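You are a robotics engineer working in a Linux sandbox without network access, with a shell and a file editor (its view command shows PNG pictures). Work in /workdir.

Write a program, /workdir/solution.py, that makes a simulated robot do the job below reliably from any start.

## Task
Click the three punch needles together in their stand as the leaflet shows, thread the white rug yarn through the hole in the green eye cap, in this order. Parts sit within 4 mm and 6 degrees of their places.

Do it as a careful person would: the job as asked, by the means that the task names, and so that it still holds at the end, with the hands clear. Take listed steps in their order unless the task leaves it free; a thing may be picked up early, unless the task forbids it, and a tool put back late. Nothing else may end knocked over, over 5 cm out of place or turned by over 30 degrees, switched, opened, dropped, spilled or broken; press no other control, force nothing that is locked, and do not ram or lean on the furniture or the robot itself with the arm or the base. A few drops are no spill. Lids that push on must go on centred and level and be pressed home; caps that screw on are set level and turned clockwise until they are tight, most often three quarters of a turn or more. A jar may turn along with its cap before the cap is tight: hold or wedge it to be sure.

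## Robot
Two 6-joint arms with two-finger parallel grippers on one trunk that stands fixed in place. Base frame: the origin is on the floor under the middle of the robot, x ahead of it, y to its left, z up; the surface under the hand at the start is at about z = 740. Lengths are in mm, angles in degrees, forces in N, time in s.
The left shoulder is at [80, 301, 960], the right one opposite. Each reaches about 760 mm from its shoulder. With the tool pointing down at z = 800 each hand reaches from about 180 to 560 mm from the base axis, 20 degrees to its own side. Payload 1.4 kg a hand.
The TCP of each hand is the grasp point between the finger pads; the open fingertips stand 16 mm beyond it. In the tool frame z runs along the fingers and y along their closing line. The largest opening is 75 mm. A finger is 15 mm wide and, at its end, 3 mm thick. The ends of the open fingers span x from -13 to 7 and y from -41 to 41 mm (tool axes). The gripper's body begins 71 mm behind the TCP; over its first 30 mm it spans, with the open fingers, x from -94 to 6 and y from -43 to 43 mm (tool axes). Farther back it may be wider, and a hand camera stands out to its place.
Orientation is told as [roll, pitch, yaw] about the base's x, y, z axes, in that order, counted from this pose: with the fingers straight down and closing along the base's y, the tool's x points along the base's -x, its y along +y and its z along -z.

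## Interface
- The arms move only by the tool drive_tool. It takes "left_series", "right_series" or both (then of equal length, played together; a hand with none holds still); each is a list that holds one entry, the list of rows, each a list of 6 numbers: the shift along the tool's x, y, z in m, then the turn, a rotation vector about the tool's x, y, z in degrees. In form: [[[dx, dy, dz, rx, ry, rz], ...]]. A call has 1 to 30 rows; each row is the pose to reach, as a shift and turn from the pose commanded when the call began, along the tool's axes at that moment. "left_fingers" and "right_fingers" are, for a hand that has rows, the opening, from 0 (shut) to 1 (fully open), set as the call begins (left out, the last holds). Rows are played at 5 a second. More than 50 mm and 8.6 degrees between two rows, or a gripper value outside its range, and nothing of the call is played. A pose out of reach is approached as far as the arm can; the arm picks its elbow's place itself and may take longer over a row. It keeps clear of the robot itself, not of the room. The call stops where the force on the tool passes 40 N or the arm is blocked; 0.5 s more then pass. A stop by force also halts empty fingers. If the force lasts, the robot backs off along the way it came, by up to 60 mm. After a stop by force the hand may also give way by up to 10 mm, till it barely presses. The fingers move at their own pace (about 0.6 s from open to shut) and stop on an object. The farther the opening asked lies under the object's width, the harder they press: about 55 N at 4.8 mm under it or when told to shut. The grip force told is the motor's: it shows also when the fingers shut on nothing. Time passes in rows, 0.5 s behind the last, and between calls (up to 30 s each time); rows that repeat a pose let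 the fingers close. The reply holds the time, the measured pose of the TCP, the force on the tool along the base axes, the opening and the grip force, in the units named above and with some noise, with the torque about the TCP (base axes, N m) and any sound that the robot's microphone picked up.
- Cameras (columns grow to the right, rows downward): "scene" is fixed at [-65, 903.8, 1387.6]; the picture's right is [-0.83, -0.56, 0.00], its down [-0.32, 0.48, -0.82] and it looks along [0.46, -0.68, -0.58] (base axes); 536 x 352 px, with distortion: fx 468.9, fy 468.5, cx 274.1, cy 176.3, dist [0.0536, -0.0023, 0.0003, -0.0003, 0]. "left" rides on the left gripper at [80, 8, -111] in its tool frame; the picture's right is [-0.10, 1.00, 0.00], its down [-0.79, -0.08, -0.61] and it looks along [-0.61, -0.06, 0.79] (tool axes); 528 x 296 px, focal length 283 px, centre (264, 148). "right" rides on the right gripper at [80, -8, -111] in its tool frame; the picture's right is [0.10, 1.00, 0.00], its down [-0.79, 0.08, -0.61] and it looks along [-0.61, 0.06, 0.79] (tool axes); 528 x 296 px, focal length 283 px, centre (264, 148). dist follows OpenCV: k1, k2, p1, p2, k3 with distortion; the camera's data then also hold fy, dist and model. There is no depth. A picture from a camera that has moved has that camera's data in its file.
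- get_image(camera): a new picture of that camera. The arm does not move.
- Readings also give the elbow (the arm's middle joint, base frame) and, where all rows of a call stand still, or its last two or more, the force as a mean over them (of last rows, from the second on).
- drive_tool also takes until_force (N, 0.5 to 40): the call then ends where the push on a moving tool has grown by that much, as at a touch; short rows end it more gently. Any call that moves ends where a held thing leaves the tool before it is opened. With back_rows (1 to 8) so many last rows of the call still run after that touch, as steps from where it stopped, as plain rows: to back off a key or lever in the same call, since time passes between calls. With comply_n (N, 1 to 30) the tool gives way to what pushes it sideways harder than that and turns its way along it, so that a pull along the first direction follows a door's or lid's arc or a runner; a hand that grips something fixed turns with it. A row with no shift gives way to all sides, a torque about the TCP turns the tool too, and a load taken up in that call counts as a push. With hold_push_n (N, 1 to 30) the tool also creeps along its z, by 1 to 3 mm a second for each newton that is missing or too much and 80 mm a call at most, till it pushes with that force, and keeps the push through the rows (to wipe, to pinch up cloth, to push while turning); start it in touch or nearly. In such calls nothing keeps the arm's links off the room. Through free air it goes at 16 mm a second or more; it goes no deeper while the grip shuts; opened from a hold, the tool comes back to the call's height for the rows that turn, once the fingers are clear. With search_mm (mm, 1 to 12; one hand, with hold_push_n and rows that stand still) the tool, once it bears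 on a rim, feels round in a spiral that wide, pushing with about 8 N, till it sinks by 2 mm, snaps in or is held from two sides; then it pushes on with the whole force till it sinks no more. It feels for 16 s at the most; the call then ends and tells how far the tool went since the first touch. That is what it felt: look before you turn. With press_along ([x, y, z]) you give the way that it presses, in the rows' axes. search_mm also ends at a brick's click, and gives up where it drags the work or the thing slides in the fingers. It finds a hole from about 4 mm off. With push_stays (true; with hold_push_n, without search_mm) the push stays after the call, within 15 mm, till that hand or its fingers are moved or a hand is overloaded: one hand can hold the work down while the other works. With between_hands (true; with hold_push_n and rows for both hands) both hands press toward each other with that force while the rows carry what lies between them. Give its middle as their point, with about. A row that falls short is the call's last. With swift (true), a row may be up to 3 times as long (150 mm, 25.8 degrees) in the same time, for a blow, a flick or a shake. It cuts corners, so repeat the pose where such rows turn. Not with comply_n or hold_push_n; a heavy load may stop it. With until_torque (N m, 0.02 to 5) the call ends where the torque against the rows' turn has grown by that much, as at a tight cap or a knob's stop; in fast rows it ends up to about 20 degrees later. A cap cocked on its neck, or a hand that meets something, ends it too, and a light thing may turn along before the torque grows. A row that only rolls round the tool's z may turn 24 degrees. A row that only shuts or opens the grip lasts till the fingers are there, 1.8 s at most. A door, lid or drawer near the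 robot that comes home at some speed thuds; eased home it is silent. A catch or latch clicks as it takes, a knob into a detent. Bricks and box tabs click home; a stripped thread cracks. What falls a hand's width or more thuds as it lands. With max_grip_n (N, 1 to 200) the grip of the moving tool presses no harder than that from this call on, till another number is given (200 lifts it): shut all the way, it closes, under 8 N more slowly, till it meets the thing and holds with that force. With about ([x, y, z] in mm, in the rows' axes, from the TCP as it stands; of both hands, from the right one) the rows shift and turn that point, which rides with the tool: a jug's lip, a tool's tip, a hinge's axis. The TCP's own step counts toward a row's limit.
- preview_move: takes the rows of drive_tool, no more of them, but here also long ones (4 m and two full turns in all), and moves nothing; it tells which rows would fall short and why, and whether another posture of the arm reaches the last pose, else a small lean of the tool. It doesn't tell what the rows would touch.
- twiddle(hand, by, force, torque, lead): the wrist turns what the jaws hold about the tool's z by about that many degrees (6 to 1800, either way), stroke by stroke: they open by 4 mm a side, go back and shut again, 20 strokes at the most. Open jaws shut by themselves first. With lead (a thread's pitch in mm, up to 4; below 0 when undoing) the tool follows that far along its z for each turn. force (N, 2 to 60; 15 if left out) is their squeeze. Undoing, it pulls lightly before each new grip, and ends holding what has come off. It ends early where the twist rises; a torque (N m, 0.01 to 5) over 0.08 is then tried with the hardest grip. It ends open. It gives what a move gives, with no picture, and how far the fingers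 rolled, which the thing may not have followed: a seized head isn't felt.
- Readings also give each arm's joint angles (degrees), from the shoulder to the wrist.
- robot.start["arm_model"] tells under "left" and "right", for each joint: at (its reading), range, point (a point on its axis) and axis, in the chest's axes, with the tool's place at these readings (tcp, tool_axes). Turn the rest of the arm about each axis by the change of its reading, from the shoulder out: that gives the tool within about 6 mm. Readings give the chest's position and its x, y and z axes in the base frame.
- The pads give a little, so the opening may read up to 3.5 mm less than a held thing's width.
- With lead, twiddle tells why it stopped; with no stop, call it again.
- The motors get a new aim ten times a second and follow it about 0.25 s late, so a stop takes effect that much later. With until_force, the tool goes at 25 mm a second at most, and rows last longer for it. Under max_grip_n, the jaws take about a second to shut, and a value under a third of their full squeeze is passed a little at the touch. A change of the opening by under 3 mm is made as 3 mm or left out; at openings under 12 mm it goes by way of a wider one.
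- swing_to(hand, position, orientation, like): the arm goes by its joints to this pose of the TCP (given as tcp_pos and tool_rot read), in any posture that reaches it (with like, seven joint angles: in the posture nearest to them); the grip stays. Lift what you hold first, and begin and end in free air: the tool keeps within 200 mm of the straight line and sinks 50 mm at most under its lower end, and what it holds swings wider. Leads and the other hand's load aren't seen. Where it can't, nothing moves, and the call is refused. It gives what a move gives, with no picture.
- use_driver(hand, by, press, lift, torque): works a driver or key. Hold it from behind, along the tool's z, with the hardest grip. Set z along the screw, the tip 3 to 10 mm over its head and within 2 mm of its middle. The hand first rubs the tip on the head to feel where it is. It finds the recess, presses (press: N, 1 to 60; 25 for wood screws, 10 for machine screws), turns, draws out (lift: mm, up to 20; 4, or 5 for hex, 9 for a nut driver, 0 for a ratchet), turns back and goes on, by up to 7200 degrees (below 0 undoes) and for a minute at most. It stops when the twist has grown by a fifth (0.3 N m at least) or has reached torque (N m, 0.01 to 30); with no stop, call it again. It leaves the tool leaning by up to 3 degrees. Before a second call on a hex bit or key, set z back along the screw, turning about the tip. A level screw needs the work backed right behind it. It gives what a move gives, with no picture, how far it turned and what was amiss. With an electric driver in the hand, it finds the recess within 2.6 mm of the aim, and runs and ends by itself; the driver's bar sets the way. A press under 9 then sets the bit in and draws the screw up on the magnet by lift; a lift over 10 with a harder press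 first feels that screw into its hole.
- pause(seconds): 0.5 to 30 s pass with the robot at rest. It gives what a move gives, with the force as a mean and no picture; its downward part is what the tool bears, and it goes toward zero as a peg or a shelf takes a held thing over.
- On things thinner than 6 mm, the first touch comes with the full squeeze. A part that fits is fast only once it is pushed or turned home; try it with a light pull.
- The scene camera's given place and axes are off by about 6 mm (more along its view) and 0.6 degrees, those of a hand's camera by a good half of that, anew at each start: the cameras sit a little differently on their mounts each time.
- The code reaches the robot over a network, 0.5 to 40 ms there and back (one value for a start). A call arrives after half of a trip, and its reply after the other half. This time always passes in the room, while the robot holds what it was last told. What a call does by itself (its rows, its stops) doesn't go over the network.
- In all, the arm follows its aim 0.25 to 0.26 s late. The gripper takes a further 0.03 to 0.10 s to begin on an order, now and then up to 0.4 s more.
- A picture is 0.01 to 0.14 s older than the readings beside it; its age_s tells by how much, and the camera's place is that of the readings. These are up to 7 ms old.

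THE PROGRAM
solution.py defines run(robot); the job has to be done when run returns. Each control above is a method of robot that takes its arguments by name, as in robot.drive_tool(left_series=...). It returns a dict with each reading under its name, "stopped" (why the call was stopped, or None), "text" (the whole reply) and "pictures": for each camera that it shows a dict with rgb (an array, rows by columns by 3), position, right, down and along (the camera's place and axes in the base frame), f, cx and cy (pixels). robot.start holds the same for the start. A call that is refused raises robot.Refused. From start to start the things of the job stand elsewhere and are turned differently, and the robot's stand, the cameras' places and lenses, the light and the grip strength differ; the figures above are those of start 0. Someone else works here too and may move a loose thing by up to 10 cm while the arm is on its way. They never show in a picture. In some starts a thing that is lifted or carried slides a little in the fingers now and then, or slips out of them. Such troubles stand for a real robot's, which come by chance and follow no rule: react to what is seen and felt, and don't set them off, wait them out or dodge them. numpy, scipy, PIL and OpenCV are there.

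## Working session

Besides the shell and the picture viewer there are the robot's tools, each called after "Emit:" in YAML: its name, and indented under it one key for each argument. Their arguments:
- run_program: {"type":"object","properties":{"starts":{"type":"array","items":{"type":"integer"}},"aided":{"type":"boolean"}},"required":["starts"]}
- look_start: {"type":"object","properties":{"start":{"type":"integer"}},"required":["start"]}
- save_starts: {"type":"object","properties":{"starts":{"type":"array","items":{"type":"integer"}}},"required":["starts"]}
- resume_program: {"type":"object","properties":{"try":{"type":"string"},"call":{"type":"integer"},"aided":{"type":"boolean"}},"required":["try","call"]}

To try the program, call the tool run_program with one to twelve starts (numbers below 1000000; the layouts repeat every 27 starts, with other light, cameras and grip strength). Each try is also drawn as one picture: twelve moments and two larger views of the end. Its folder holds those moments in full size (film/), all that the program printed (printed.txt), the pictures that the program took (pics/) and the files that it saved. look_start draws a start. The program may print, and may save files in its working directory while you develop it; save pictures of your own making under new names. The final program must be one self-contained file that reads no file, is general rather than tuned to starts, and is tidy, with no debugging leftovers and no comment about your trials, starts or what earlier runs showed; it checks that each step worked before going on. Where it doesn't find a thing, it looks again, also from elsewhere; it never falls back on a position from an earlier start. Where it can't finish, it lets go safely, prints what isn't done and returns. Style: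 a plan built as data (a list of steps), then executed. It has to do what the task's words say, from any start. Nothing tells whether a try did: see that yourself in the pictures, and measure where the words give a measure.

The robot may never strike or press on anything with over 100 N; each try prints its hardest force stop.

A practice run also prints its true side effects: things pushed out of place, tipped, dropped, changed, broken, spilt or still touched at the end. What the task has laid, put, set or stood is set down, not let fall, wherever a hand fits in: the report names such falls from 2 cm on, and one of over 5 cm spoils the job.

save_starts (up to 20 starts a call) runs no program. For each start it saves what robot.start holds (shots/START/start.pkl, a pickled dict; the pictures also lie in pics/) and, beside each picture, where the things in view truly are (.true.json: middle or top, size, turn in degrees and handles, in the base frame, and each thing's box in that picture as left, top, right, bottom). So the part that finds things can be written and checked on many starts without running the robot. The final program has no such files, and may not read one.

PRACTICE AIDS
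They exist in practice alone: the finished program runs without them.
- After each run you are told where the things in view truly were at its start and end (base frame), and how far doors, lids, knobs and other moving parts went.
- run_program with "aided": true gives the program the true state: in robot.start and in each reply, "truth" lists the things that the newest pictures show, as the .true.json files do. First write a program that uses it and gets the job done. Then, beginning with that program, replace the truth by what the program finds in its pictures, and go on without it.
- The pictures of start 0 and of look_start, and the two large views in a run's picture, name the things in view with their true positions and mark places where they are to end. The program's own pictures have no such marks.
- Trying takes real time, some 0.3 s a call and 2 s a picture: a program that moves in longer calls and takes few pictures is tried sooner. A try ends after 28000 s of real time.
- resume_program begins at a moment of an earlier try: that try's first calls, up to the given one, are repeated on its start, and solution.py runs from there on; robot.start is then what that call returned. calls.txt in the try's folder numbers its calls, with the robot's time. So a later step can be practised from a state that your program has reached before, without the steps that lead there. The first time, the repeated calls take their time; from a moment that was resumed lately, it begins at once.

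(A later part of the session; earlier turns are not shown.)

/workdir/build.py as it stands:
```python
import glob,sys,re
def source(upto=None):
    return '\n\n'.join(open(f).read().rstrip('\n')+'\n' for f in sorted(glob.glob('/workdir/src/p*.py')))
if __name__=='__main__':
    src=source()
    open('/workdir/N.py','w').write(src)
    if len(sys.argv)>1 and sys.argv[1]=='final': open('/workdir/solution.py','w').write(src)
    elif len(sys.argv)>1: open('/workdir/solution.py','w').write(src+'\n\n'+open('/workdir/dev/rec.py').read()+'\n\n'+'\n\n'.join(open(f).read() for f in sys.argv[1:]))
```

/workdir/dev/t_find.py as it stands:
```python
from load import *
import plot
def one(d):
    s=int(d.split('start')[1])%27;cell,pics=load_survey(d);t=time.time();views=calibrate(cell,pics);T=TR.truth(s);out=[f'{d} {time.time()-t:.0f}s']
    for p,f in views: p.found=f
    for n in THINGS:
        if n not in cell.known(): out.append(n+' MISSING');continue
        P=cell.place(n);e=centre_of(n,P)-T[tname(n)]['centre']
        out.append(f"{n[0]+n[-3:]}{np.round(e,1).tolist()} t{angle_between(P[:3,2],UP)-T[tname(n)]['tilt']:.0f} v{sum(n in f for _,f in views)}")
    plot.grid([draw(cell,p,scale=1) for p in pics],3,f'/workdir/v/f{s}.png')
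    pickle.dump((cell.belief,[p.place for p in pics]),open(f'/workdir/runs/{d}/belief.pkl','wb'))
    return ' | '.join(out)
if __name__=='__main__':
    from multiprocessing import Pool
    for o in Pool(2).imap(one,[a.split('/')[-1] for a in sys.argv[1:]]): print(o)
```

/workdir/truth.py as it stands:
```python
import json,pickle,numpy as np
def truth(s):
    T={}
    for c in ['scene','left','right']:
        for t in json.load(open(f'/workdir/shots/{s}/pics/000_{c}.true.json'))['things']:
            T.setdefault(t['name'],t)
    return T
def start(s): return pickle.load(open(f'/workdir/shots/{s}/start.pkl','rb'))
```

```bash
cd /workdir; cat src/p8_a_furniture.py src/p8_survey.py
```

```text
# ---------------------------------------------------------------- the furniture, seen in plan

PLAN_STEP, PLAN_CORNER = 2.5, np.array([180.0, -520.0])
PLAN = np.stack(np.meshgrid(np.arange(PLAN_CORNER[0], 960, PLAN_STEP), np.arange(PLAN_CORNER[1], 760, PLAN_STEP)), -1)
REST_SIZE, PEG_TOP, PEG_SPACING = np.array([160.0, 60.0, 10.0]), 21.0, 50.0
LEAFLET_WIDTH, LEAFLET_LENGTH, LEAFLET_LEAN = 420.0, 328.0, 36.0


def plan_points(height):
    return np.concatenate([PLAN, np.full(PLAN.shape[:2] + (1,), height)], -1)


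def in_plan(picture, image, height, shapes=()):
    """An image of a picture laid onto a level, and how much each cell of it counts."""
    points = plan_points(height)
    coarse = points[1::3, 1::3]
    seen = picture.shows(coarse, 3)
    seen[seen] = ~hidden_by(shapes, pos(picture.place), coarse[seen])
    way = pos(picture.place) - coarse
    weight = cv2.erode(seen.astype(np.float32), np.ones((3, 3))) * np.clip(350 * way[..., 2] / norm(way) ** 2, 0, 1) ** 3
    return lookup(image, picture.project(points)), cv2.resize(weight.astype(np.float32), PLAN.shape[1::-1])


def paleness(picture):
    """From 0 for wood to 1 for what is white or grey."""
    rgb = cv2.GaussianBlur(picture.rgb, (0, 0), 1.0)
    warmth = (rgb[..., 0] - rgb[..., 2]) / (rgb.max(-1) + 25)
    wood = np.percentile(warmth[rgb.max(-1) > 90], 80)
    return np.clip(2.2 - 3 * warmth / max(wood, 0.25), 0, 1) * np.clip(rgb.max(-1) / 30 - 2, 0, 1)


def pale_plan(pictures, height):
    """From -1 where some picture shows wood to 1 where all show something pale; 0 where none shows anything."""
    total = weights = 0
    for picture in pictures:
        pale, weight = in_plan(picture, paleness(picture), height)
        weight = weight * (2.5 - 1.5 * pale)
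        total, weights = total + weight * (2 * pale - 1), weights + weight
    return total / (weights + 0.02)


def edge_plan(pictures, height, shapes):
    """Where the pictures agree on edges at a level, by their doubled angle, and on dark dots."""
    total = weights = 0
    for picture in pictures:
        shade, weight = in_plan(picture, np.log(picture.rgb[..., 1] + 15), height, shapes)
        gx, gy = (cv2.Sobel(shade, cv2.CV_32F, k, 1 - k, scale=1 / 4) for k in (1, 0))
        power = gx**2 + gy**2 + 0.15**2
        dots = np.clip(cv2.morphologyEx(shade, cv2.MORPH_BLACKHAT, np.ones((5, 5))), 0, 1)
        total = total + weight[..., None] * np.dstack([(gx**2 - gy**2) / power, 2 * gx * gy / power, dots])
        weights = weights + weight[..., None]
    return cv2.GaussianBlur(total / (weights + 0.15), (0, 0), 0.7)


def polish(score, start, sizes, rng):
    """Climb from start to better values by random steps; score rates many values at once."""
    best = np.array(start, float)
    for scale in (1, 0.7, 0.5, 0.3, 0.2):
        trials = best + rng.normal(size=(40, len(best))) * sizes * scale * (np.arange(40) > 0)[:, None]
        scores = score(trials)
        best = trials[scores.argmax()]
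    return best, scores.max()


def match_plan(maps, points, weights, yaws, rng, allowed=True):
    """The level pose at which a pattern of points, with weights(yaw) for each map, fits best, and its score."""
    reach = int(norm(points).max() / PLAN_STEP) + 2
    best = (-math.inf,)
    for yaw in yaws:
        kernel = np.zeros((2 * reach + 1, 2 * reach + 1, maps.shape[2]), np.float32)
        columns, rows = np.round(points @ about(2, yaw)[:2, :2].T / PLAN_STEP).astype(int).T + reach
        np.add.at(kernel, (rows, columns), weights(yaw))
        fit = sum(cv2.filter2D(maps[..., k], -1, kernel[..., k], borderType=cv2.BORDER_CONSTANT)
                  for k in range(maps.shape[2])) * allowed
        best = max(best, (fit.max(), *PLAN.reshape(-1, 2)[fit.argmax()], yaw))

    def score(trials):
        spots = points @ np.swapaxes(about(2, trials[:, 2])[:, :2, :2], 1, 2) + trials[:, None, :2]
        values = lookup(maps, (spots - PLAN_CORNER) / PLAN_STEP).reshape(len(trials), len(points), -1)
        return np.sum(values * weights(best[3]), (1, 2))

    (x, y, yaw), fit = polish(score, best[1:], [2, 2, 1.5], rng)
    return pose(about(2, yaw), [x, y, TABLE]), fit


def spot_leaflet(pictures, rng):
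    """The middle of the leaflet's foot, with x pointing behind it: pale inside its corners, wood outside."""
    across, back = (grid.ravel() for grid in np.meshgrid(np.arange(-235.0, 236, 5), np.arange(-27.5, 30, 5)))
    inside = (back > 0) & (np.abs(across) < LEAFLET_WIDTH / 2)
    weight = np.where(inside, 1, -1) * np.where(np.abs(np.abs(across) - LEAFLET_WIDTH / 2) < 26, 3, 1) / (8 + np.abs(back))
    return match_plan(pale_plan(pictures, TABLE)[..., None], np.column_stack([back, across]),
                      lambda yaw: weight[:, None] / np.abs(weight).sum(), range(-60, 61, 3), rng, PLAN[..., 0] > 450)


def leaflet_shapes(foot):
    sheet = foot @ pose(about(1, LEAFLET_LEAN), np.zeros(3))
    return [Box(sheet @ at(15, 0, LEAFLET_LENGTH / 2), np.array([36, LEAFLET_WIDTH + 16, LEAFLET_LENGTH + 12])),
            Box(foot @ at(205, 0, 0), np.array([400, LEAFLET_WIDTH + 16, 40]))]


def beyond_shapes(y):
    """Other people's things stand farther left than those of the job: low at first, then higher."""
    return [Box(at(650, y + gap + 200, TABLE), np.array([600, 400, 2 * height])) for gap, height in ((62, 56), (110, 110))]


def spot_board(pictures, size, dotted, shapes, rng):
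    """A wooden board by the edges of its top and the row of dots on it."""
    sides = [(np.linspace(-length / 2, length / 2, int(length / 3)), side * width / 2, k)
             for k, (length, width) in enumerate((size[:2], size[1::-1])) for side in (-1, 1)]
    rim = np.array([((a, b), (b, a))[k] + (90 * (1 - k),) for run, b, k in sides for a in run])
    dots = np.array([(x, 0) for x in (-PEG_SPACING, 0, PEG_SPACING)])

    def weights(yaw):
        edges = heading(2 * (rim[:, 2] + yaw)) * (1 + (rim[:, 2:] == 0))
        return np.vstack([edges / np.sum(norm(edges)), np.tile([0, 0, dotted / 3], (3, 1))])

    allowed = np.min([shape.distance(plan_points(TABLE + 5)) for shape in shapes], 0) > 15
    maps = edge_plan(pictures, TABLE + size[2], shapes)
    return match_plan(maps, np.vstack([rim[:, :2], dots]), weights, range(0, 180, 3), rng, allowed)


def spot_skein(pictures, shapes):
    """A box round the thickest pale patch that stands on the table."""
    pale = np.minimum(pale_plan(pictures, TABLE + 35), pale_plan(pictures, TABLE + 50)) > 0
    pale &= np.min([shape.distance(plan_points(TABLE + 35)) for shape in shapes], 0) > 12
    count, labels, stats, _ = cv2.connectedComponentsWithStats(cv2.morphologyEx(pale.astype(np.uint8), cv2.MORPH_OPEN, np.ones((9, 9))))
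    floor = pale_plan(pictures, TABLE)
    best, score = None, 0
    for k in range(1, count):
        if 3000 < stats[k, 4] * PLAN_STEP**2 < 25000:
            grown = [cv2.dilate((labels == k).astype(np.uint8), np.ones((n, n))) > 0 for n in (13, 25)]
            wood = np.mean(floor[grown[1] & ~grown[0]] < -0.3)
            if wood > max(score, 0.35):
                best, score = k, wood
    if best is None:
        return None
    (x, y), (length, width), yaw = cv2.minAreaRect(PLAN[labels == best].astype(np.float32))
    return Box(pose(about(2, yaw), [x, y, TABLE + 36]), np.array([length + 12, width + 12, 76]))


def spot_furniture(cell, pictures):
    """Find what the arms must keep off; what is not made out stays out of the list."""
    furniture, solid = {}, [STAND.shape(cell.place("stand"))]
    foot, fit = spot_leaflet(pictures, cell.rng)
    furniture["leaflet"] = leaflet_shapes(foot)
    solid += furniture["leaflet"]
    skein = spot_skein(pictures, solid)
    if skein:
        furniture["skein"] = [skein]
        solid.append(skein)
    place, fit2 = spot_board(pictures, BLOCK_SIZE, 1.0, solid, cell.rng)
    furniture["point block"] = [Box(place @ at(z=BLOCK_SIZE[2] / 2), BLOCK_SIZE + [2, 2, 0])]
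    solid += furniture["point block"]
    place, fit3 = spot_board(pictures, REST_SIZE, 0.0, solid, cell.rng)
    furniture["handle rest"] = [Box(place @ at(z=REST_SIZE[2] / 2), REST_SIZE + [2, 2, 0])]
    furniture["handle rest"] += [Rod(carry(place, [x, 0, 0]), carry(place, [x, 0, PEG_TOP - 5]), 6)
                                 for x in (-PEG_SPACING, 0, PEG_SPACING)]
    cell.fits = fit, fit2, fit3
    return furniture
# ---------------------------------------------------------------- surveying the table

WORK_AREA = np.array(list(itertools.product(np.arange(230.0, 800, 30), np.arange(-430.0, 700, 30), [TABLE])))


def view_worth(cameras, points, gap):
    """How well each camera pose would show each point past fingers with a gap, from 0 to 1."""
    local = carry(inverse(cameras), points)
    across, down = (np.moveaxis(local[..., :2] / np.maximum(local[..., 2:], 1), -1, 0))
    clear = (np.abs(across) < 0.88) & (down > -0.48) & (down < np.minimum(np.abs(np.abs(across) - gap / 290) - 0.18, 0.3))
    steep = (pos(cameras)[:, None, 2] - points[:, 2]) / norm(local)
    return clear * np.clip(380 / norm(local), 0, 1) ** 2 * np.clip(2.2 * steep - 0.9, 0, 1)


def sweep(cell, points, wants, count, distances=(280, 400), hands=HANDS, together=False):
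    """Take pictures from the postures that best show the wanted points, bit by bit or all together."""
    options = [cell.viewpoints(hand, points, distances, (0, 45), 8000, cell.shapes()) for hand in hands]
    owner = np.repeat(hands, [len(q) for q, _ in options])
    q, cameras = (np.concatenate(part) for part in zip(*options))
    gap, chosen = max(cell.arms[hand].gap for hand in hands), []
    worth = np.vstack([view_worth(some, points, gap) for some in np.array_split(cameras, 20)], dtype=np.float32)
    if together:
        worth *= np.mean(worth > 0, 1, keepdims=True) ** 6
    for _ in range(min(count, len(q))):
        apart = [np.minimum(1, 0.3 + norm(q[:, 3:] - q[k, 3:]) / 90) * (norm(pos(cameras) - pos(cameras[k])) > 60)
                 for k in chosen]
        chosen.append(np.argmax(worth @ wants * np.min(apart + [np.ones(len(q))], 0)))
        wants *= 1 - 0.6 * worth[chosen[-1]]
    pictures = []
    for hand in sorted(set(owner[chosen]), key=lambda hand: -norm(cell.arms[hand].q - PARK)):
        cell.park(OTHER[hand])
        own = [k for k in chosen if owner[k] == hand]
        while own:
            own.sort(key=lambda k: -norm(q[k] - cell.arms[hand].q))
            cell.go(str(hand), q[own.pop()])
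            pictures.append(cell.look(str(hand)))
    return pictures


def searches(cell, near):
    """Ever more pictures: round a place, if there is one, and then of the whole table."""
    pictures = []
    for radius, count in ((130, 4), (math.inf, 12), (math.inf, 12))[near is None:]:
        points = WORK_AREA if radius == math.inf else near * [1, 1, 0] + TABLE * UP + cell.rng.uniform(-radius, radius, (150, 3)) * [1, 1, 0]
        for arm in cell.arms.values():
            if arm.opening > 0:
                arm.set_fingers(0)
        pictures = pictures[-12:] + sweep(cell, points, np.ones(len(points)), count, (220, 340))
        yield pictures


def fit_mount(pictures, guess, doubt):
    """Where a camera sits on its gripper, from the outline of the fingers; the guess is good to about doubt."""
    told = [picture.place for picture in pictures]
    for picture in pictures:
        picture.place, picture.screens = np.eye(4), []
    seams = {round(picture.gap): finger_seam(picture.gap) for picture in pictures}

    def trace(place, span):
        return [Edges(picture, place, [seams[round(picture.gap)]], span) for picture in pictures]

    tool, _ = fit_outline(trace, inverse(guess), information(*[doubt] * 3, 0.4, 0.4, 0.4) * len(pictures) / 2,
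                          np.geomspace(4.5 * doubt, 2, 6))
    for picture, place in zip(pictures, told):
        picture.place = place
    return inverse(tool)


def spot_stand(picture):
    """The stand's sighting in a picture that shows all three rings, however far off the camera's place is."""
    rings, eye, best = [], pos(picture.place), None
    for colour in COLOURS:
        spots = [(picture.on_level(centre, STAND_TOP), area) for centre, area in picture.blobs(colour)]
        rings.append([spot for spot, area in spots if 300 < true_area(picture, spot, area) < 1500])
    for red, blue, green in itertools.product(*rings):
        if abs(norm(green - red) - 150) < 35 and norm((red + green) / 2 - blue) < 12:
            middle = eye + (blue - eye) * 150 / norm(green - red)
            guess = pose(about(2, bearing(green - red)), middle) @ at(y=-HOLES["blue"][1])
            place, (edges,) = fit_outline(lambda place, span: [STAND.trace(picture, place, span)], guess,
                                          information(10, 10, 15, 5, 5, 5), (6, 5, 3, 2))
            sighting = Sighting(edges, place)
            if sighting.hits > max(70, 0.6 * sighting.looked) and (best is None or sighting.hits > best.hits):
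                best = sighting
    return best


def true_area(picture, spot, pixels):
    """The area square to the line of sight of so many pixels at a spot."""
    local = picture.local(spot)
    return pixels * local[2] ** 3 / norm(local) / picture.f[0] ** 2


def level(place, height):
    """The upright pose nearest to a place, at a height."""
    return pose(about(2, bearing(rot(place)[:, 0])), [*pos(place)[:2], height])


def resting_poses(part):
    """The ways a part may stand, lie or lean on the table or hang on the point block."""
    tilts = {"point": (90, 76, 106), "handle": (93, 82, 103), "cap": (90, 135)}[part.kind]
    axes = [heading(h) * math.sin(math.radians(t)) + UP * math.cos(math.radians(t))
            for t in tilts for h in range(0, 360, 12 if part.kind != "cap" else 30)]
    poses = pose(frame_along(np.array(axes)), np.zeros(3))
    poses[:, 2, 3] = TABLE - part.lowest(poses)
    heights = [-part.stages[0, 0]] + [BLOCK_SIZE[2] + 7] * (part.kind == "point")
    return np.array([*(at(z=TABLE + height) for height in heights), *poses])


def colour_match(part, places, pictures):
    """For each place, the matching less the mismatching area of the part's colours, and the area in view."""
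    gain, area, views = np.zeros(len(places)), np.zeros(len(places)), 1e-9
    for picture in pictures:
        weight = min(1, 350 / norm(picture.local(pos(places[0])))) ** 2
        views += weight
        for drum in part.drums:
            points, areas = drum.patches()
            points, areas = carry(places, points), areas @ np.swapaxes(rot(places), -1, -2)
            facing = np.maximum(np.sum(areas * unit(pos(picture.place) - points), -1), 0) * weight
            facing *= picture.shows(points[0].mean(0))
            gain += np.sum(facing * (picture.sample(drum.colour, points) - (0.2 if drum.colour == "grey" else 0.4)), -1)
            area += facing.sum(-1)
    return gain / views, area / views


def best_pose(part, picture, pixel, pictures, rng):
    """The resting pose of a part behind a pixel that best explains the colours, with its gain and area."""
    places = resting_poses(part)
    places[:, :3, 3] = picture.on_level(np.tile(pixel, (len(places), 1)), places[:, 2, 3])
    gain, area = colour_match(part, places, pictures)
    if part.kind == "cap":
        gain[1:] -= 40
    results = []
    for k in np.argsort(-gain)[:1 if part.kind == "cap" else 3]:
        place = places[k]
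        for size in (1, 0.6, 0.35):
            jitter = rng.normal(size=(30, 3)) * size * (np.arange(30) > 0)[:, None]
            trials = pose(about(2, 6 * jitter[:, 2]) @ rot(place), pos(place) + jitter * [2.5, 2.5, 0])
            gains, areas = colour_match(part, trials, pictures)
            place = trials[gains.argmax()]
        results.append((gains.max() - 40 * (part.kind == "cap" and k > 0), areas[gains.argmax()], place))
    return max(results, key=lambda result: result[0])


def on_work_area(cell, spot):
    """Whether a spot on the table is before the robot and not behind the leaflet."""
    hidden = [shape.distance(spot) < -3 for shape in cell.furniture.get("leaflet", [])[1:]]
    return norm(WORK_AREA - spot).min() < 70 and not any(hidden)


def spot_parts(cell, pictures, names):
    """Search the pictures for loose parts; gives the place of each that is found."""
    taken = [name for name in cell.known() if name not in names]
    shapes = [THINGS[name].shape(cell.place(name)) for name in taken] + cell.screens()
    found = {}
    for colour in {PARTS[name].colour for name in names}:
        own = [THINGS[name].shape(cell.place(name)) for name in taken if THINGS[name].colour in (colour, "")]
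        blobs = [(area, picture, centre) for picture in pictures for centre, area in picture.blobs(colour)]
        tried, offers = [], []
        for area, picture, centre in sorted(blobs, key=lambda blob: -blob[0]):
            spots = picture.on_level(np.tile(centre, (4, 1)), TABLE + np.array([9.0, 20, 34, 47]))
            if (not 90 < true_area(picture, spots[0], area) < 900 or norm(spots[0] - pos(picture.place)) > 750
                    or not on_work_area(cell, spots[0]) or any(norm(spots - spot).min() < 9 for spot in tried) or any(s.distance(spots).min() < 3 for s in own)):
                continue
            views = [[view for view in pictures if view.shows(spot, 6)
                      and not hidden_by(shapes, pos(view.place), spot[None])[0]] for spot in spots]
            around = np.array([(0, 0, 0), *(4 * heading(np.arange(0, 360, 60)))])
            support = [np.mean([view.sample(colour, spot + around).max() for view in seen] or [0])
                       for spot, seen in zip(spots, views)]
            if max(support) < 0.55:
                continue
            k = int(np.argmax(np.array(support) - [0, 0.05, 0.1, 0.1]))
            tried.append(spots[k])
            near = sorted(views[k], key=lambda view: norm(view.local(spots[k])))[:5]
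            fits = {kind: best_pose(PARTS[f"{colour} {kind}"], picture, centre, near, cell.rng) for kind in KINDS}
            for kind, (gain, seen_area, guess) in fits.items():
                if f"{colour} {kind}" in names and gain > 0.75 * max(fit[0] for fit in fits.values()) and gain > 0.12 * seen_area:
                    place, share = refine_part(PARTS[f"{colour} {kind}"], guess, near, shapes)
                    offers.append((share + gain / seen_area, f"{colour} {kind}", place, share))
        for _, name, place, share in sorted(offers, key=lambda offer: -offer[0]):
            apart = all(norm(pos(place) - pos(other)) > 10 for other in found.values())
            if name not in found and share > 0.45 and apart:
                found[name] = place
    return found


def refine_part(part, guess, pictures, shapes):
    """Fit a part's outline in several pictures; gives its place and the share of its outline that is seen."""
    place, traced = fit_outline(lambda place, span: [part.trace(view, place, span, shapes) for view in pictures],
                                guess, information(3, 3, 3, 5, 5, 1), (4, 3, 2))
    return place, sum(edges.hits(place) for edges in traced) / max(20, sum(edges.looked for edges in traced))


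def lying(part, spots, bearings):
    """Poses in which a part rests flat on the table: a cap upright, the others on their sides."""
    tilt, height = {"point": (90, 8), "handle": (92.5, 13), "cap": (0, 6.5)}[part.kind]
    return pose(about(2, bearings + 90) @ about(0, tilt), spots * [1, 1, 0] + (TABLE + height) * UP)


def resting(part, place, tolerance=3.0):
    """A place set onto the table where it nearly lies flat there, with the spread of its errors."""
    axis = rot(place)[:, 2]
    flat = lying(part, pos(place), bearing(axis))
    if angle_between(axis, rot(flat)[:, 2]) < (12 if part.kind == "cap" else 5) and abs(flat[2, 3] - place[2, 3]) < tolerance:
        return flat, (3, 3, 0.05, 0.05, 0.05, 0.01) if part.kind == "cap" else (3, 0.1, 3, 0.4, 4, 0.01)
    return pose(frame_along(axis), pos(place)), (3, 3, 3, 4, 4, 0.01)


def calibrate(cell, pictures):
    """Find the stand, the furniture and the parts in the survey's pictures, and with them the errors of the arms.

    The first round lets the arms' own motion tell where their cameras sit; the second begins from there.
    """
    belief = cell.belief
    own = {hand: [picture for picture in pictures if picture.camera == hand] for hand in HANDS}
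    for hand in HANDS:
        belief.mounts[hand] = fit_mount(own[hand], cell.told_mounts[hand], 3.3)
    belief.reset_arms(5.0)
    for picture in pictures:
        cell.situate(picture)
    views = [(picture, {"stand": sighting}) for picture in pictures if (sighting := spot_stand(picture))]
    if len({picture.camera for picture, _ in views}) < len(HANDS):
        raise Trouble("the stand is not in sight of both hands")
    stand = level(views[0][0].place @ views[0][1]["stand"].relative, STAND_TOP)
    belief.put("stand", stand, (60, 60, 0.2, 0.1, 0.1, 15))
    belief.absorb(views, 1.5, 6)
    for first in (True, False):
        for picture in pictures:
            cell.situate(picture)
        cell.furniture = {"leaflet": leaflet_shapes(spot_leaflet(pictures, cell.rng)[0])}
        for name, place in spot_parts(cell, pictures, list(PARTS)).items():
            belief.put(name, *resting(PARTS[name], place, 5))
        views = [(picture, cell.sightings(picture)[0]) for picture in pictures]
        for hand in () if first else HANDS:
            belief.mounts[hand] = fit_mount(own[hand], nudge(belief.error(hand, "flange")) @ belief.mounts[hand], 1.3)
        belief.reset_arms(5.0 * first)
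        belief.put("stand", level(cell.place("stand"), STAND_TOP), (20, 20, 0.2, 0.1, 0.1, 5))
        for name in set(cell.known()) & set(PARTS):
            belief.loosen(name, np.where(np.diag(belief.cov)[belief.slots[name]] > 4, 8, 0))
        belief.absorb(views, 1.2, 6)
    for picture in pictures:
        cell.situate(picture)
    cell.furniture = spot_furniture(cell, pictures)
    cell.yarn = spot_yarn(pictures, [cell.shape("stand")])
    spots = [pos(cell.place(name)) for name in cell.known()] + [pos(shapes[0].place) for shapes in cell.furniture.values()]
    cell.furniture["beyond"] = beyond_shapes(np.max(spots, 0)[1])
    cell.span = np.minimum(np.min(spots, 0) + [25, 0, 0], pos(stand) - [110, 200, 0]), np.minimum(np.max(spots, 0), 620)
    return views


def take_survey(cell):
    """Pictures of the whole table, and by each hand of the stand, with open and with shut fingers."""
    for hand in HANDS:
        cell.park(hand)
        cell.arms[hand].set_fingers(0)
    x, y, _ = WORK_AREA.T
    pictures = sweep(cell, WORK_AREA, np.where((x < 760) & (y > -350) & (y < 660), 1, 0.3), 14)
    seen = [(sighting.hits, picture.place @ sighting.relative) for picture in pictures if (sighting := spot_stand(picture))]
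    if not seen:
        raise Trouble("the stand is not to be found")
    rings = STAND.middles()[::2, None] + 35 * heading(np.arange(0, 360, 60))
    rings = carry(max(seen, key=lambda pair: pair[0])[1], rings.reshape(-1, 3))
    for hand, opening in itertools.product(sorted(HANDS, key=lambda hand: hand != pictures[-1].camera), (0, FULL_GAP)):
        cell.arms[hand].set_fingers(opening)
        pictures += sweep(cell, rings, np.ones(len(rings)), 2, (260, 450), (hand,), together=True)
    return pictures


def survey(cell):
    """Learn where everything is."""
    calibrate(cell, take_survey(cell))


def find_stand(cell):
    """Find the stand anew by its rings, with what stands in it, if the latest pictures have missed it."""
    if not cell.stand_misses:
        return
    last = cell.place("stand")
    with cell.supposing([Box(last, STAND_SIZE + [200, 200, 230])]):
        points = carry(last, cell.rng.uniform(-1, 1, (150, 3)) * [190, 130, 0])
        pictures = sweep(cell, points, np.ones(len(points)), 5, (300, 480))
    plans = [in_plan(picture, np.dstack([picture.likeness(colour) for colour in COLOURS]), STAND_TOP) for picture in pictures]
    maps = sum(image * weight[..., None] for image, weight in plans) / (0.02 + sum(weight for _, weight in plans))[..., None]
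    ring = heading(np.arange(0, 360, 15))[:, :2]
    points = np.vstack([HOLES[colour] + radius * ring for colour in COLOURS for radius in (14, 23)])
    weights = np.repeat(np.kron(np.eye(3), [[1], [-0.6]]), len(ring), 0)
    place, _ = match_plan(maps, points, lambda yaw: weights, bearing(rot(last)[:, 0]) + np.arange(-45, 46, 3), cell.rng)
    cell.belief.put("stand", level(place, STAND_TOP), (3, 3, 0.2, 0.1, 0.1, 2))
    views = [(picture, cell.sightings(picture)[0]) for picture in pictures]
    if sum("stand" in found for _, found in views) < 2:
        cell.belief.put("stand", last, (3, 3, 0.2, 0.1, 0.1, 2))
        raise Trouble("the stand is not to be found")
    cell.belief.absorb(views, 1.0, 4)
    cell.stand_misses = 0


def note_parts(cell, pictures, name):
    """Look for a part in pictures, along with any of its colour whose place is not known."""
    names = [other for other in PARTS if other == name or other not in cell.known()]
    found = spot_parts(cell, pictures, names)
    for other, place in found.items():
        for mistaken in cell.known():
            if mistaken in PARTS and cell.parent(mistaken) is None and norm(pos(cell.place(mistaken)) - pos(place)) < 12:
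                cell.forget(mistaken)
        cell.belief.put(other, *resting(PARTS[other], place))
    if found:
        cell.belief.absorb([(picture, cell.sightings(picture, list(found))[0]) for picture in pictures], 1.0, 4)
    return name in found


def from_elsewhere(picture, target):
    """A rating of lines of sight that likes those far from the one of a picture."""
    return lambda sights: np.minimum(angle_between(sights, target - pos(picture.place)) / 35, 1) ** 2


def confirm_part(cell, name):
    """Make a loose part out afresh in two close pictures, or forget it."""
    target = pos(cell.place(name))
    pictures = [cell.view(target, (0, 40))]
    pictures.append(cell.view(target, (0, 50), (pictures[0].camera,), from_elsewhere(pictures[0], target)))
    if note_parts(cell, pictures, name) and norm(pos(cell.place(name)) - target) < 45:
        return True
    if name in cell.known():
        cell.forget(name)
    return False


def locate(cell, name):
    """Find a loose part: where it was, round there, or anywhere on the table."""
    if name in cell.known() and confirm_part(cell, name):
        return
    for pictures in searches(cell, cell.last_seen.get(name)):
        if note_parts(cell, pictures, name) and confirm_part(cell, name):
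            return
    raise Trouble(f"the {name} is not to be found")
```

```bash
cd /workdir; cat src/pa_steps.py src/pd_plan.py
```

```text
# ---------------------------------------------------------------- taking, seating and clicking a part

PRESS_FORCES = (5, 9, 12, 15, 17, 19, 21, 24, 27, 30, 30)
EASY_ENOUGH = 0.22
SLIDING = (3.5, 0.1, 3.5, 0.3, 9, 0)  # mm and degrees by which a part may shift in the fingers


def read_eye(cell, name):
    """Look at a cap from above and turn its frame along the hole of its eye."""
    target = carry(cell.place(name), EYE_CENTRE * UP)
    picture = cell.view(target, (0, 40), rate=lambda sights: 1 / (1 + (angle_between(sights, -UP) / 12) ** 2))
    if name not in picture.found:
        return False
    threaded = name == EYED and cell.far_end is not None
    cell.belief.roll(name, eye_roll(picture, cell.place(name), 36 if threaded else 90))
    return True


def seen_in_place(cell, name):
    """Whether a part shows where it is believed to be, from any of a few sides."""
    target, rate = carry(cell.place(name), cell.thing(name).middles().mean(0)), lambda sights: 1
    slants = (0, 45) if cell.parent(name) is None else (0, 30) if PARTS[name].kind == "point" else (48, 70)
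    for _ in range(4):
        picture = cell.view(target, slants, rate=rate)
        if name in picture.found:
            return True
        rate = from_elsewhere(picture, target)
    return False


def check_place(cell, name):
    """Make sure by sight that a part is where it should be, and else give up its place."""
    if not seen_in_place(cell, name):
        cell.check_stand(2 if cell.parent(name) else math.inf)
        cell.forget(name)
        raise Trouble(f"the {name} is not where it should be", name)


def close_on(cell, name, grasp):
    """Come down round a part, looking at it on the way, and shut the fingers on it."""
    hand, arm, grip, hold = grasp.hand, cell.arms[grasp.hand], grasp.grip, hold_for(grasp.grip, grasp.pitch)

    def target(height):
        return shifted(as_gripped(cell.place(name), grip, grasp.roll) @ inverse(hold), height * UP)

    for checked in (False, True):
        cell.park(OTHER[hand])
        arm.set_fingers(grip.opening)
        cell.go(hand, arm.joints_for(target(HOVER)))
        missed = name in cell.look(hand).missed
        if checked or not (cell.stand_misses if cell.parent(name) else missed):
            break
        check_place(cell, name)
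    arm.slide(target(10))
    cell.look(hand)
    arm.slide(target(1), free=False)
    arm.settle(target(0), grip.pad, 1.0, give=3.5)
    arm.grip = grip
    arm.set_fingers(0)
    arm.hold_still(2)
    if not -3.5 < arm.gap - grip.width < 1.5 + abs(grip.skew) / 3:
        arm.bumps.append(arm.tool)
        raise Trouble(f"the fingers did not shut on the {name}")


def let_go(cell, hand, opening):
    """Open a hand and lift it clear."""
    arm = cell.arms[hand]
    arm.set_fingers(opening)
    arm.slide(shifted(arm.tool, HOVER * UP))


def check_hold(cell, name):
    """Make sure that a part is still in the fingers."""
    arm = cell.arms[cell.parent(name)]
    if arm.gap < min(arm.grip.width / 3, arm.grip.width - 4):
        cell.forget(name)
        raise Trouble(f"the {name} slipped out of the fingers")
    cell.belief.loosen(name, (0.25, 0.02, 0.25, 0.05, 0.7, 0))


def pick(cell, name, grasp):
    arm = cell.arms[grasp.hand]
    close_on(cell, name, grasp)
    hold = inverse(arm.tool) @ as_gripped(cell.place(name), grasp.grip, grasp.roll)
    hold = pose(about(1, math.degrees(math.atan2(hold[0, 2], hold[2, 2]))), pos(hold) * [1, 0, 1])
    cell.belief.put(name, hold, (1, 0.4, 1, 0.7, 3, 0.01), grasp.hand)
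    arm.slide(shifted(arm.tool, HOVER * UP))
    check_hold(cell, name)
    cell.look(grasp.hand, new_hold=True)


def sink(arm, target, point, down_to):
    """Lower a point of the tool in short steps to a height over its target; gives the height that it got to."""
    for _ in range(14):
        height = -arm.miss(target(0), point)[2]
        if height < down_to or arm.force[2] > 7:
            break
        arm.creep(target(max(height - 2.5, down_to - 1.2)), point, rows=3)
    return height


def lay_down(cell, name, place):
    """Set a held part down on the table."""
    hand, part = cell.parent(name), PARTS[name]
    arm = cell.arms[hand]

    def target(height):
        return shifted(place @ inverse(cell.belief.relative(name)), height * UP)

    cell.go(hand, arm.joints_for(target(HOVER)))
    check_hold(cell, name)
    cell.look(hand)
    arm.slide(target(6))
    sink(arm, target, arm.grip.pad, 1.8)
    cell.belief.put(name, *resting(part, place))
    let_go(cell, hand, arm.grip.opening)


def bring_watcher(cell, hand, spot, lowered):
    """Have the other hand's camera look at a spot from the side, clear of a hand on its way down; gives the cameras."""
    arm = cell.arms[hand]
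    own = pos(arm.tool @ cell.belief.mounts[hand])
    keep_off = cell.arm_shapes(hand) + arm_shapes(hand, arm.joints_for(lowered), lowered, arm.grip.opening) + [Rod(own, spot, 0)]

    def rate(sights):
        return (0.3 + norm(np.cross(sights, unit(spot - own))) ** 2) * np.minimum(0.4 - sights[:, 2], 1)

    if best := cell.best_view(spot, (35, 80), (OTHER[hand],), rate, keep_off):
        cell.go(*best)
        return [OTHER[hand], hand]
    return [hand]


def seat(cell, name, roll):
    """Lower a held part onto what it belongs on, watched by the other hand's camera, and let go of it."""
    hand, part, support = cell.parent(name), PARTS[name], support_of(name)
    arm, watcher = cell.arms[hand], OTHER[hand]
    scores = seat_options(cell, hand, name, cell.belief.relative(name))
    scores = ndimage.uniform_filter1d(scores, 3, mode="wrap") * (scores > 0)
    roll = ROLLS[np.argmax(scores * (ROLLS % 180 == roll % 180) if part.kind == "cap" else scores)]
    enter, aim, enough = {"point": (NEEDLE[part.colour], 7, 14), "handle": (10, 2.2, 3.7), "cap": (7, 2.2, 3.7)}[part.kind]

    def target(height):
        return shifted(rolled(seat_of(cell, name), roll) @ inverse(cell.belief.relative(name)), height * UP)

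    def mouth():
        return carry(cell.belief.relative(name), [0, 0, part.stages[0, 0]])

    cell.go(hand, arm.joints_for(target(enter + 25)))
    for attempt in range(3):
        check_hold(cell, name)
        cell.look(hand)
        arm.slide(target(enter + 12))
        eyes = bring_watcher(cell, hand, carry(arm.tool, mouth()) - 6 * UP, target(0))
        pictures = [cell.look(eye) for eye in eyes]
        if attempt or not any(name in picture.found for picture in pictures[:1 if name in pictures[0].missed else 2]):
            cell.belief.loosen(name, SLIDING)
            if not any([name in cell.look(eye, new_hold=True).found for eye in eyes]):
                raise Trouble(f"the {name} does not sit in the fingers as it did")
        cell.check_stand()
        for _ in range(2):
            arm.settle(target(enter + 4), mouth(), 0.8)
            check_hold(cell, name)
            for eye in eyes:
                cell.look(eye)
        arm.settle(target(enter + 3), mouth(), 1.0)
        if part.kind == "point":
            arm.slide(target(enter - 7), free=False, pace=4)
            if -arm.miss(target(enter - 7), mouth())[2] < 4:
                arm.slide(target(8), free=False, pace=6)
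        if sink(arm, target, mouth(), aim) < enough:
            break
        arm.slide(target(enter + 15))
    else:
        raise Trouble(f"the {name} does not go on")
    check_hold(cell, name)
    arm.set_fingers(GRIPS[part.kind].opening)
    cell.belief.put(name, seat_on_support(name), (0.5, 0.5, 0.1 if part.kind == "point" else 1, 0.8, 0.8, 0.01), support)
    cell.park(watcher)
    arm.slide(shifted(arm.tool, HOVER * UP))


def make_handy(cell, name, colours):
    """Move a part to a better place while that is possible, if the needles of some colours would bar the way to it."""
    feet = [carry(cell.place("stand"), [*HOLES[colour], 0]) for colour in colours]
    needles = [Rod(foot, foot + 110 * UP, 14) for foot in feet]
    for _ in range(2):
        if name not in cell.known():
            locate(cell, name)
        with cell.supposing(needles):
            later = max([grasp.score for grasp in pick_grasps(cell, name)], default=0)
        grasps = pick_grasps(cell, name) if later < EASY_ENOUGH else []
        if not grasps or grasps[0].score < 1.5 * later:
            return
        locate(cell, name)
        grasps, table = pick_grasps(cell, name), seat_table(cell, name)
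        with cell.supposing(needles):
            rated = relay_places(cell, name, table)
        if grasps and (relay := plan_relay(cell, name, grasps, rated))[0].score > later:
            pick(cell, name, relay[0])
            lay_down(cell, name, relay[1])


def set_in_place(cell, name):
    """Take a part, if need be by way of a better place on the table, and seat it."""
    for relays_left in (2, 1, 0):
        locate(cell, name)
        if PARTS[name].kind == "cap":
            read_eye(cell, name)
        grasps, table = pick_grasps(cell, name), seat_table(cell, name)
        if not grasps:
            raise Trouble(f"no hand can get at the {name}")
        grasp = best_direct(name, grasps, table)
        if grasp.score > EASY_ENOUGH or not relays_left:
            break
        carrier, place = plan_relay(cell, name, grasps, relay_places(cell, name, table))
        if carrier.score < 1.5 * grasp.score:
            break
        pick(cell, name, carrier)
        lay_down(cell, name, place)
    if grasp.score <= 0:
        raise Trouble(f"no hand can both take and seat the {name}")
    pick(cell, name, grasp)
    seat(cell, name, grasp.roll)
    check_place(cell, name)


def click(cell, name):
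    """Press a part home until it is heard to snap in."""
    grasp, grip = plan_press(cell, name), PRESS_GRIPS[PARTS[name].kind]
    arm = cell.arms[grasp.hand]
    close_on(cell, name, grasp)
    rest, goal, snaps = arm.aim.copy(), arm.tool, arm.snaps
    for force in PRESS_FORCES:
        arm.lean(force, goal, grip.pad)
        if arm.snaps > snaps:
            break
    arm.send(np.linspace(arm.aim, rest, 6)[1:])
    let_go(cell, grasp.hand, grip.opening)
    cell.belief.put(name, seat_on_support(name), (0.2, 0.2, 0.2, 0.3, 0.3, 0.01), support_of(name))
    if arm.snaps == snaps:
        check_place(cell, name)
        raise Trouble(f"the {name} did not click")


def eye_error(cell, name):
    """By how many degrees a cap's eye is turned from standing across the stand, as the middle one of three looks."""
    errors = []
    for _ in range(5):
        if len(errors) < 3 and read_eye(cell, name):
            errors.append(bearing(rot(cell.place(name))[:, 0]) - bearing(rot(cell.place("stand"))[:, 0]))
    if not errors:
        check_place(cell, name)
        raise Trouble(f"the eye of the {name} cannot be made out")
    cell.belief.put(name, seat_on_support(name), (0.2, 0.2, 0.2, 0.3, 0.3, 0.01), support_of(name))
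    return wrap(errors[0] + np.median(wrap(np.subtract(errors, errors[0]), 180)), 180)


def square_eye(cell, name):
    """Turn a needle by its cap until the eye stands as the leaflet shows it."""
    grip = PRESS_GRIPS["cap"]
    for allowed in (2.2, 2.5, 3, 3.5):
        error = eye_error(cell, name)
        if abs(error) < allowed:
            return
        grasp = plan_press(cell, name)
        arm = cell.arms[grasp.hand]
        close_on(cell, name, grasp)
        pivot = at(*carry(arm.tool, grip.pad))
        turns = np.linspace(0, -np.clip(error, -20, 20), 2 + int(min(abs(error), 20) / 5))[1:]
        for goal in rolled(pivot, turns) @ inverse(pivot) @ arm.tool:
            arm.creep(goal, grip.pad, rows=4)
        let_go(cell, grasp.hand, grip.opening)
    raise Trouble(f"the eye of the {name} does not come square")
# ---------------------------------------------------------------- the plan

TRIES = 6


@dataclass
class Step:
    words: str
    action: callable
    subject: str = None  # when this is undone, so is the step
    arguments: tuple = ()
    stage: str = ""  # within a stage, the steps on one subject need not wait for those on another
    needed: bool = True
    done: bool = False
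    failures: int = 0


def finish(cell):
    for hand in HANDS:
        cell.park(hand)


def make_plan(cell):
    """The leaflet's steps, each for the three needles, the hardest to get at first; then the yarn."""
    def remoteness(colour):
        return carry(cell.place("stand"), [*HOLES[colour], 0])[0] + 40 * (colour == "blue")

    plan, colours = [Step("find the stand", find_stand, "stand")], sorted(COLOURS, key=remoteness, reverse=True)
    for kind in KINDS:
        if kind == "handle":
            loose = [(f"{colours[k]} handle", colours[:k]) for k in (1, 2)] + [(f"{colour} cap", colours) for colour in colours]
            plan += [Step(f"lay the {name} handy", make_handy, None, (name, before), needed=False) for name, before in loose]
        for name in (f"{colour} {kind}" for colour in colours):
            plan.append(Step(f"put the {name} in its place", set_in_place, name, (name,), kind))
            if kind != "point":
                plan.append(Step(f"click the {name} home", click, name, (name,), kind))
            if kind == "cap":
                plan.append(Step(f"turn the eye of the {name} across the stand", square_eye, name, (name,), kind))
    return plan + [Step("take the end of the yarn", take_yarn, "yarn"),
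                   Step("push the yarn into the green eye", feed_yarn, "yarn"),
                   Step("draw the yarn through the green eye", draw_yarn, "yarn"),
                   Step("check the threaded eye", check_eye, "yarn"),
                   Step("take the hands away", finish)]


def put_aside(cell, name):
    """Lay a held part down wherever it can be taken again."""
    hand = cell.parent(name)
    check_hold(cell, name)
    places, scores = relay_places(cell, name, seat_table(cell, name))
    for height in (0, 5, 12):
        score, place = plan_laying(cell, hand, name, cell.belief.relative(name), 0, shifted(places, height * UP), scores)
        if score > 0:
            return lay_down(cell, name, place)
    raise Trouble(f"there is no place to lay the {name}")


def back_off(cell, hand, empty):
    """Lift a hand out from among the things; an empty one close to the other arm goes the way that parts them most."""
    arm, other = cell.arms[hand], cell.arm_shapes(OTHER[hand])
    ways = np.array([HOVER * UP, HOVER / 3 * UP])
    if empty and clearance(*cell.arm_balls(hand, arm.q, cell.hand_balls(hand)), other).min() < 40:
        ways = unit(cell.rng.normal(size=(150, 3)) + 0.5 * UP) * HOVER
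        q = arm.joints_for(shifted(arm.tool, np.array([0.15, 0.5, 1])[:, None, None] * ways))
        ways = ways[np.argsort(-np.nan_to_num(cell.room(hand, q, cell.obstacles(hand), reach=60).sum(0), nan=-999))]
    elif pos(arm.tool)[2] > STAND_TOP + 150:
        return
    for way in ways[joint_room(arm.joints_for(shifted(arm.tool, ways))) > 0][:1]:
        arm.slide(shifted(arm.tool, way), pace=8)


def clear_hand(cell, hand):
    """Leave a hand empty and out of the way, with what it held laid down."""
    arm = cell.arms[hand]
    if np.abs(arm.q - PARK).max() < 3:
        return
    if cell.yarn_hand == hand and cell.far_end is not None:
        return leave_yarn(cell, hand)
    empty = not cell.held_by(hand) and cell.yarn_hand != hand
    if empty and arm.opening == 0 and arm.gap > 2:
        arm.set_fingers(arm.gap + 16)
    back_off(cell, hand, empty)
    for name in cell.held_by(hand):
        put_aside(cell, name)
    if cell.yarn_hand == hand:
        lay_yarn(cell)
    cell.park(hand)


def recover(cell):
    """Clear both hands, trying again where that goes wrong itself."""
    for hand in sorted(HANDS, key=lambda hand: bool(cell.held_by(hand)) or cell.yarn_hand == hand) * 3:
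        try:
            clear_hand(cell, hand)
        except (Trouble, cell.robot.Refused) as trouble:
            print(f"While clearing the {hand} hand: {trouble}")


def next_step(plan):
    """The first step that is not done; one that has failed twice lets the others of its stage go first."""
    waiting = [step for step in plan if not step.done and (step.needed or step.failures < 2)]
    ready = [step for k, step in enumerate(waiting) if k == 0 or step.stage and step.stage == waiting[0].stage
             and all(earlier.subject != step.subject for earlier in waiting[:k])]
    return min(ready, key=lambda step: step.failures // 2, default=None)


def execute(cell, plan):
    """Do the steps, until all are done or one keeps failing; tells whether all are."""
    while step := next_step(plan):
        if step.failures >= TRIES:
            return False
        try:
            step.action(cell, *step.arguments)
            step.done = True
        except (Trouble, cell.robot.Refused) as trouble:
            print(f"Could not {step.words}: {trouble}")
            step.failures += 1
            undone = {getattr(trouble, "undone", None), "yarn" if cell.far_end is None else None} - {None}
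            recover(cell)
            for other in plan:
                other.done &= other.subject not in undone
    return True


def run(robot):
    cell = Cell(robot)
    plan = [Step("look the table over", survey)]
    if execute(cell, plan):
        plan += make_plan(cell)
        execute(cell, plan)
    for step in plan:
        if step.needed and not step.done:
            print(f"Not done: {step.words}")
```

```bash
cd /workdir; export OMP_NUM_THREADS=1 OPENBLAS_NUM_THREADS=1; python3 build.py; cd dev; cat load.py; timeout 550 python3 t_find.py 033_start9 033_start18
```

```text
import sys;sys.path.insert(0,'/workdir');sys.path.insert(0,'/workdir/dev')
from N import *
import pickle
np.set_printoptions(precision=2,suppress=True,linewidth=220)
def records(d):
    f=open(f'/workdir/runs/{d}/rec.pkl','rb')
    while True:
        try: yield pickle.load(f)
        except Exception: return
import truth as TR,time
class Still:
    def __init__(self,d): self.start=next(records(d))[2]
def load_survey(d):
    cell=Cell(Still(d));pics=[]
    for D in pickle.load(open(f'/workdir/runs/{d}/survey.pkl','rb')):
        p=Picture.__new__(Picture);p.__dict__.update(D);p.rgb=p.rgb.astype(np.float32);pics.append(p)
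    return cell,pics
def tname(n): return 'needle stand' if n=='stand' else n.replace(' point',' needle point').replace(' handle',' needle handle').replace(' cap',' eye cap')
def centre_of(name,T):
    if name=='stand': return carry(T,[0,0,-23])
    st=THINGS[name].stages;return carry(T,[0,0,(st[:,0].min()+st[:,1].max())/2])
def draw(cell,p,names=None,scale=2,edges=True):
    im=cv2.resize(np.clip(p.rgb,0,255).astype(np.uint8),None,fx=scale,fy=scale,interpolation=cv2.INTER_CUBIC)
    for n in names or cell.known():
        T=cell.belief.place(n,p.postures)
        P=np.vstack([d.outline(carry(inverse(T),pos(p.place)))[0] for d in THINGS[n].drums]);P=carry(T,P);P=P[p.shows(P)]
        for u in p.project(P): cv2.circle(im,tuple(int(x) for x in np.round((u+.5)*scale-.5)),0,(255,255,0) if n in p.found else (255,0,255),-1)
    return im[...,::-1]
033_start9 16s | sand[8.0, 1.0, -0.2] t0 v13 | rint[8.4, 1.1, 0.0] t0 v9 | bint[8.1, 2.2, -0.1] t-1 v12 | gint[8.4, 1.0, -0.0] t-0 v6 | rdle[8.0, 1.3, 0.0] t-0 v11 | bdle[7.9, 1.8, -0.5] t1 v11 | gdle[7.9, 1.1, 0.0] t-0 v10 | rcap[9.0, 2.0, 0.0] t0 v5 | bcap[8.5, 1.7, 0.0] t0 v5 | gcap[7.5, 1.4, 0.0] t0 v4
033_start18 17s | sand[15.7, -1.2, -0.2] t0 v15 | rint[16.3, -0.9, -0.0] t-0 v6 | bint[15.9, -0.8, 0.0] t-0 v9 | gint[17.0, -1.0, -0.1] t-1 v6 | rdle[16.1, -1.1, -0.0] t-0 v11 | bdle[14.8, -0.9, -0.0] t-1 v8 | gdle[15.6, -1.2, -0.0] t-0 v11 | red cap MISSING | bcap[17.2, -1.2, -1.0] t18 v5 | gcap[17.1, -1.9, 0.4] t17 v6
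```

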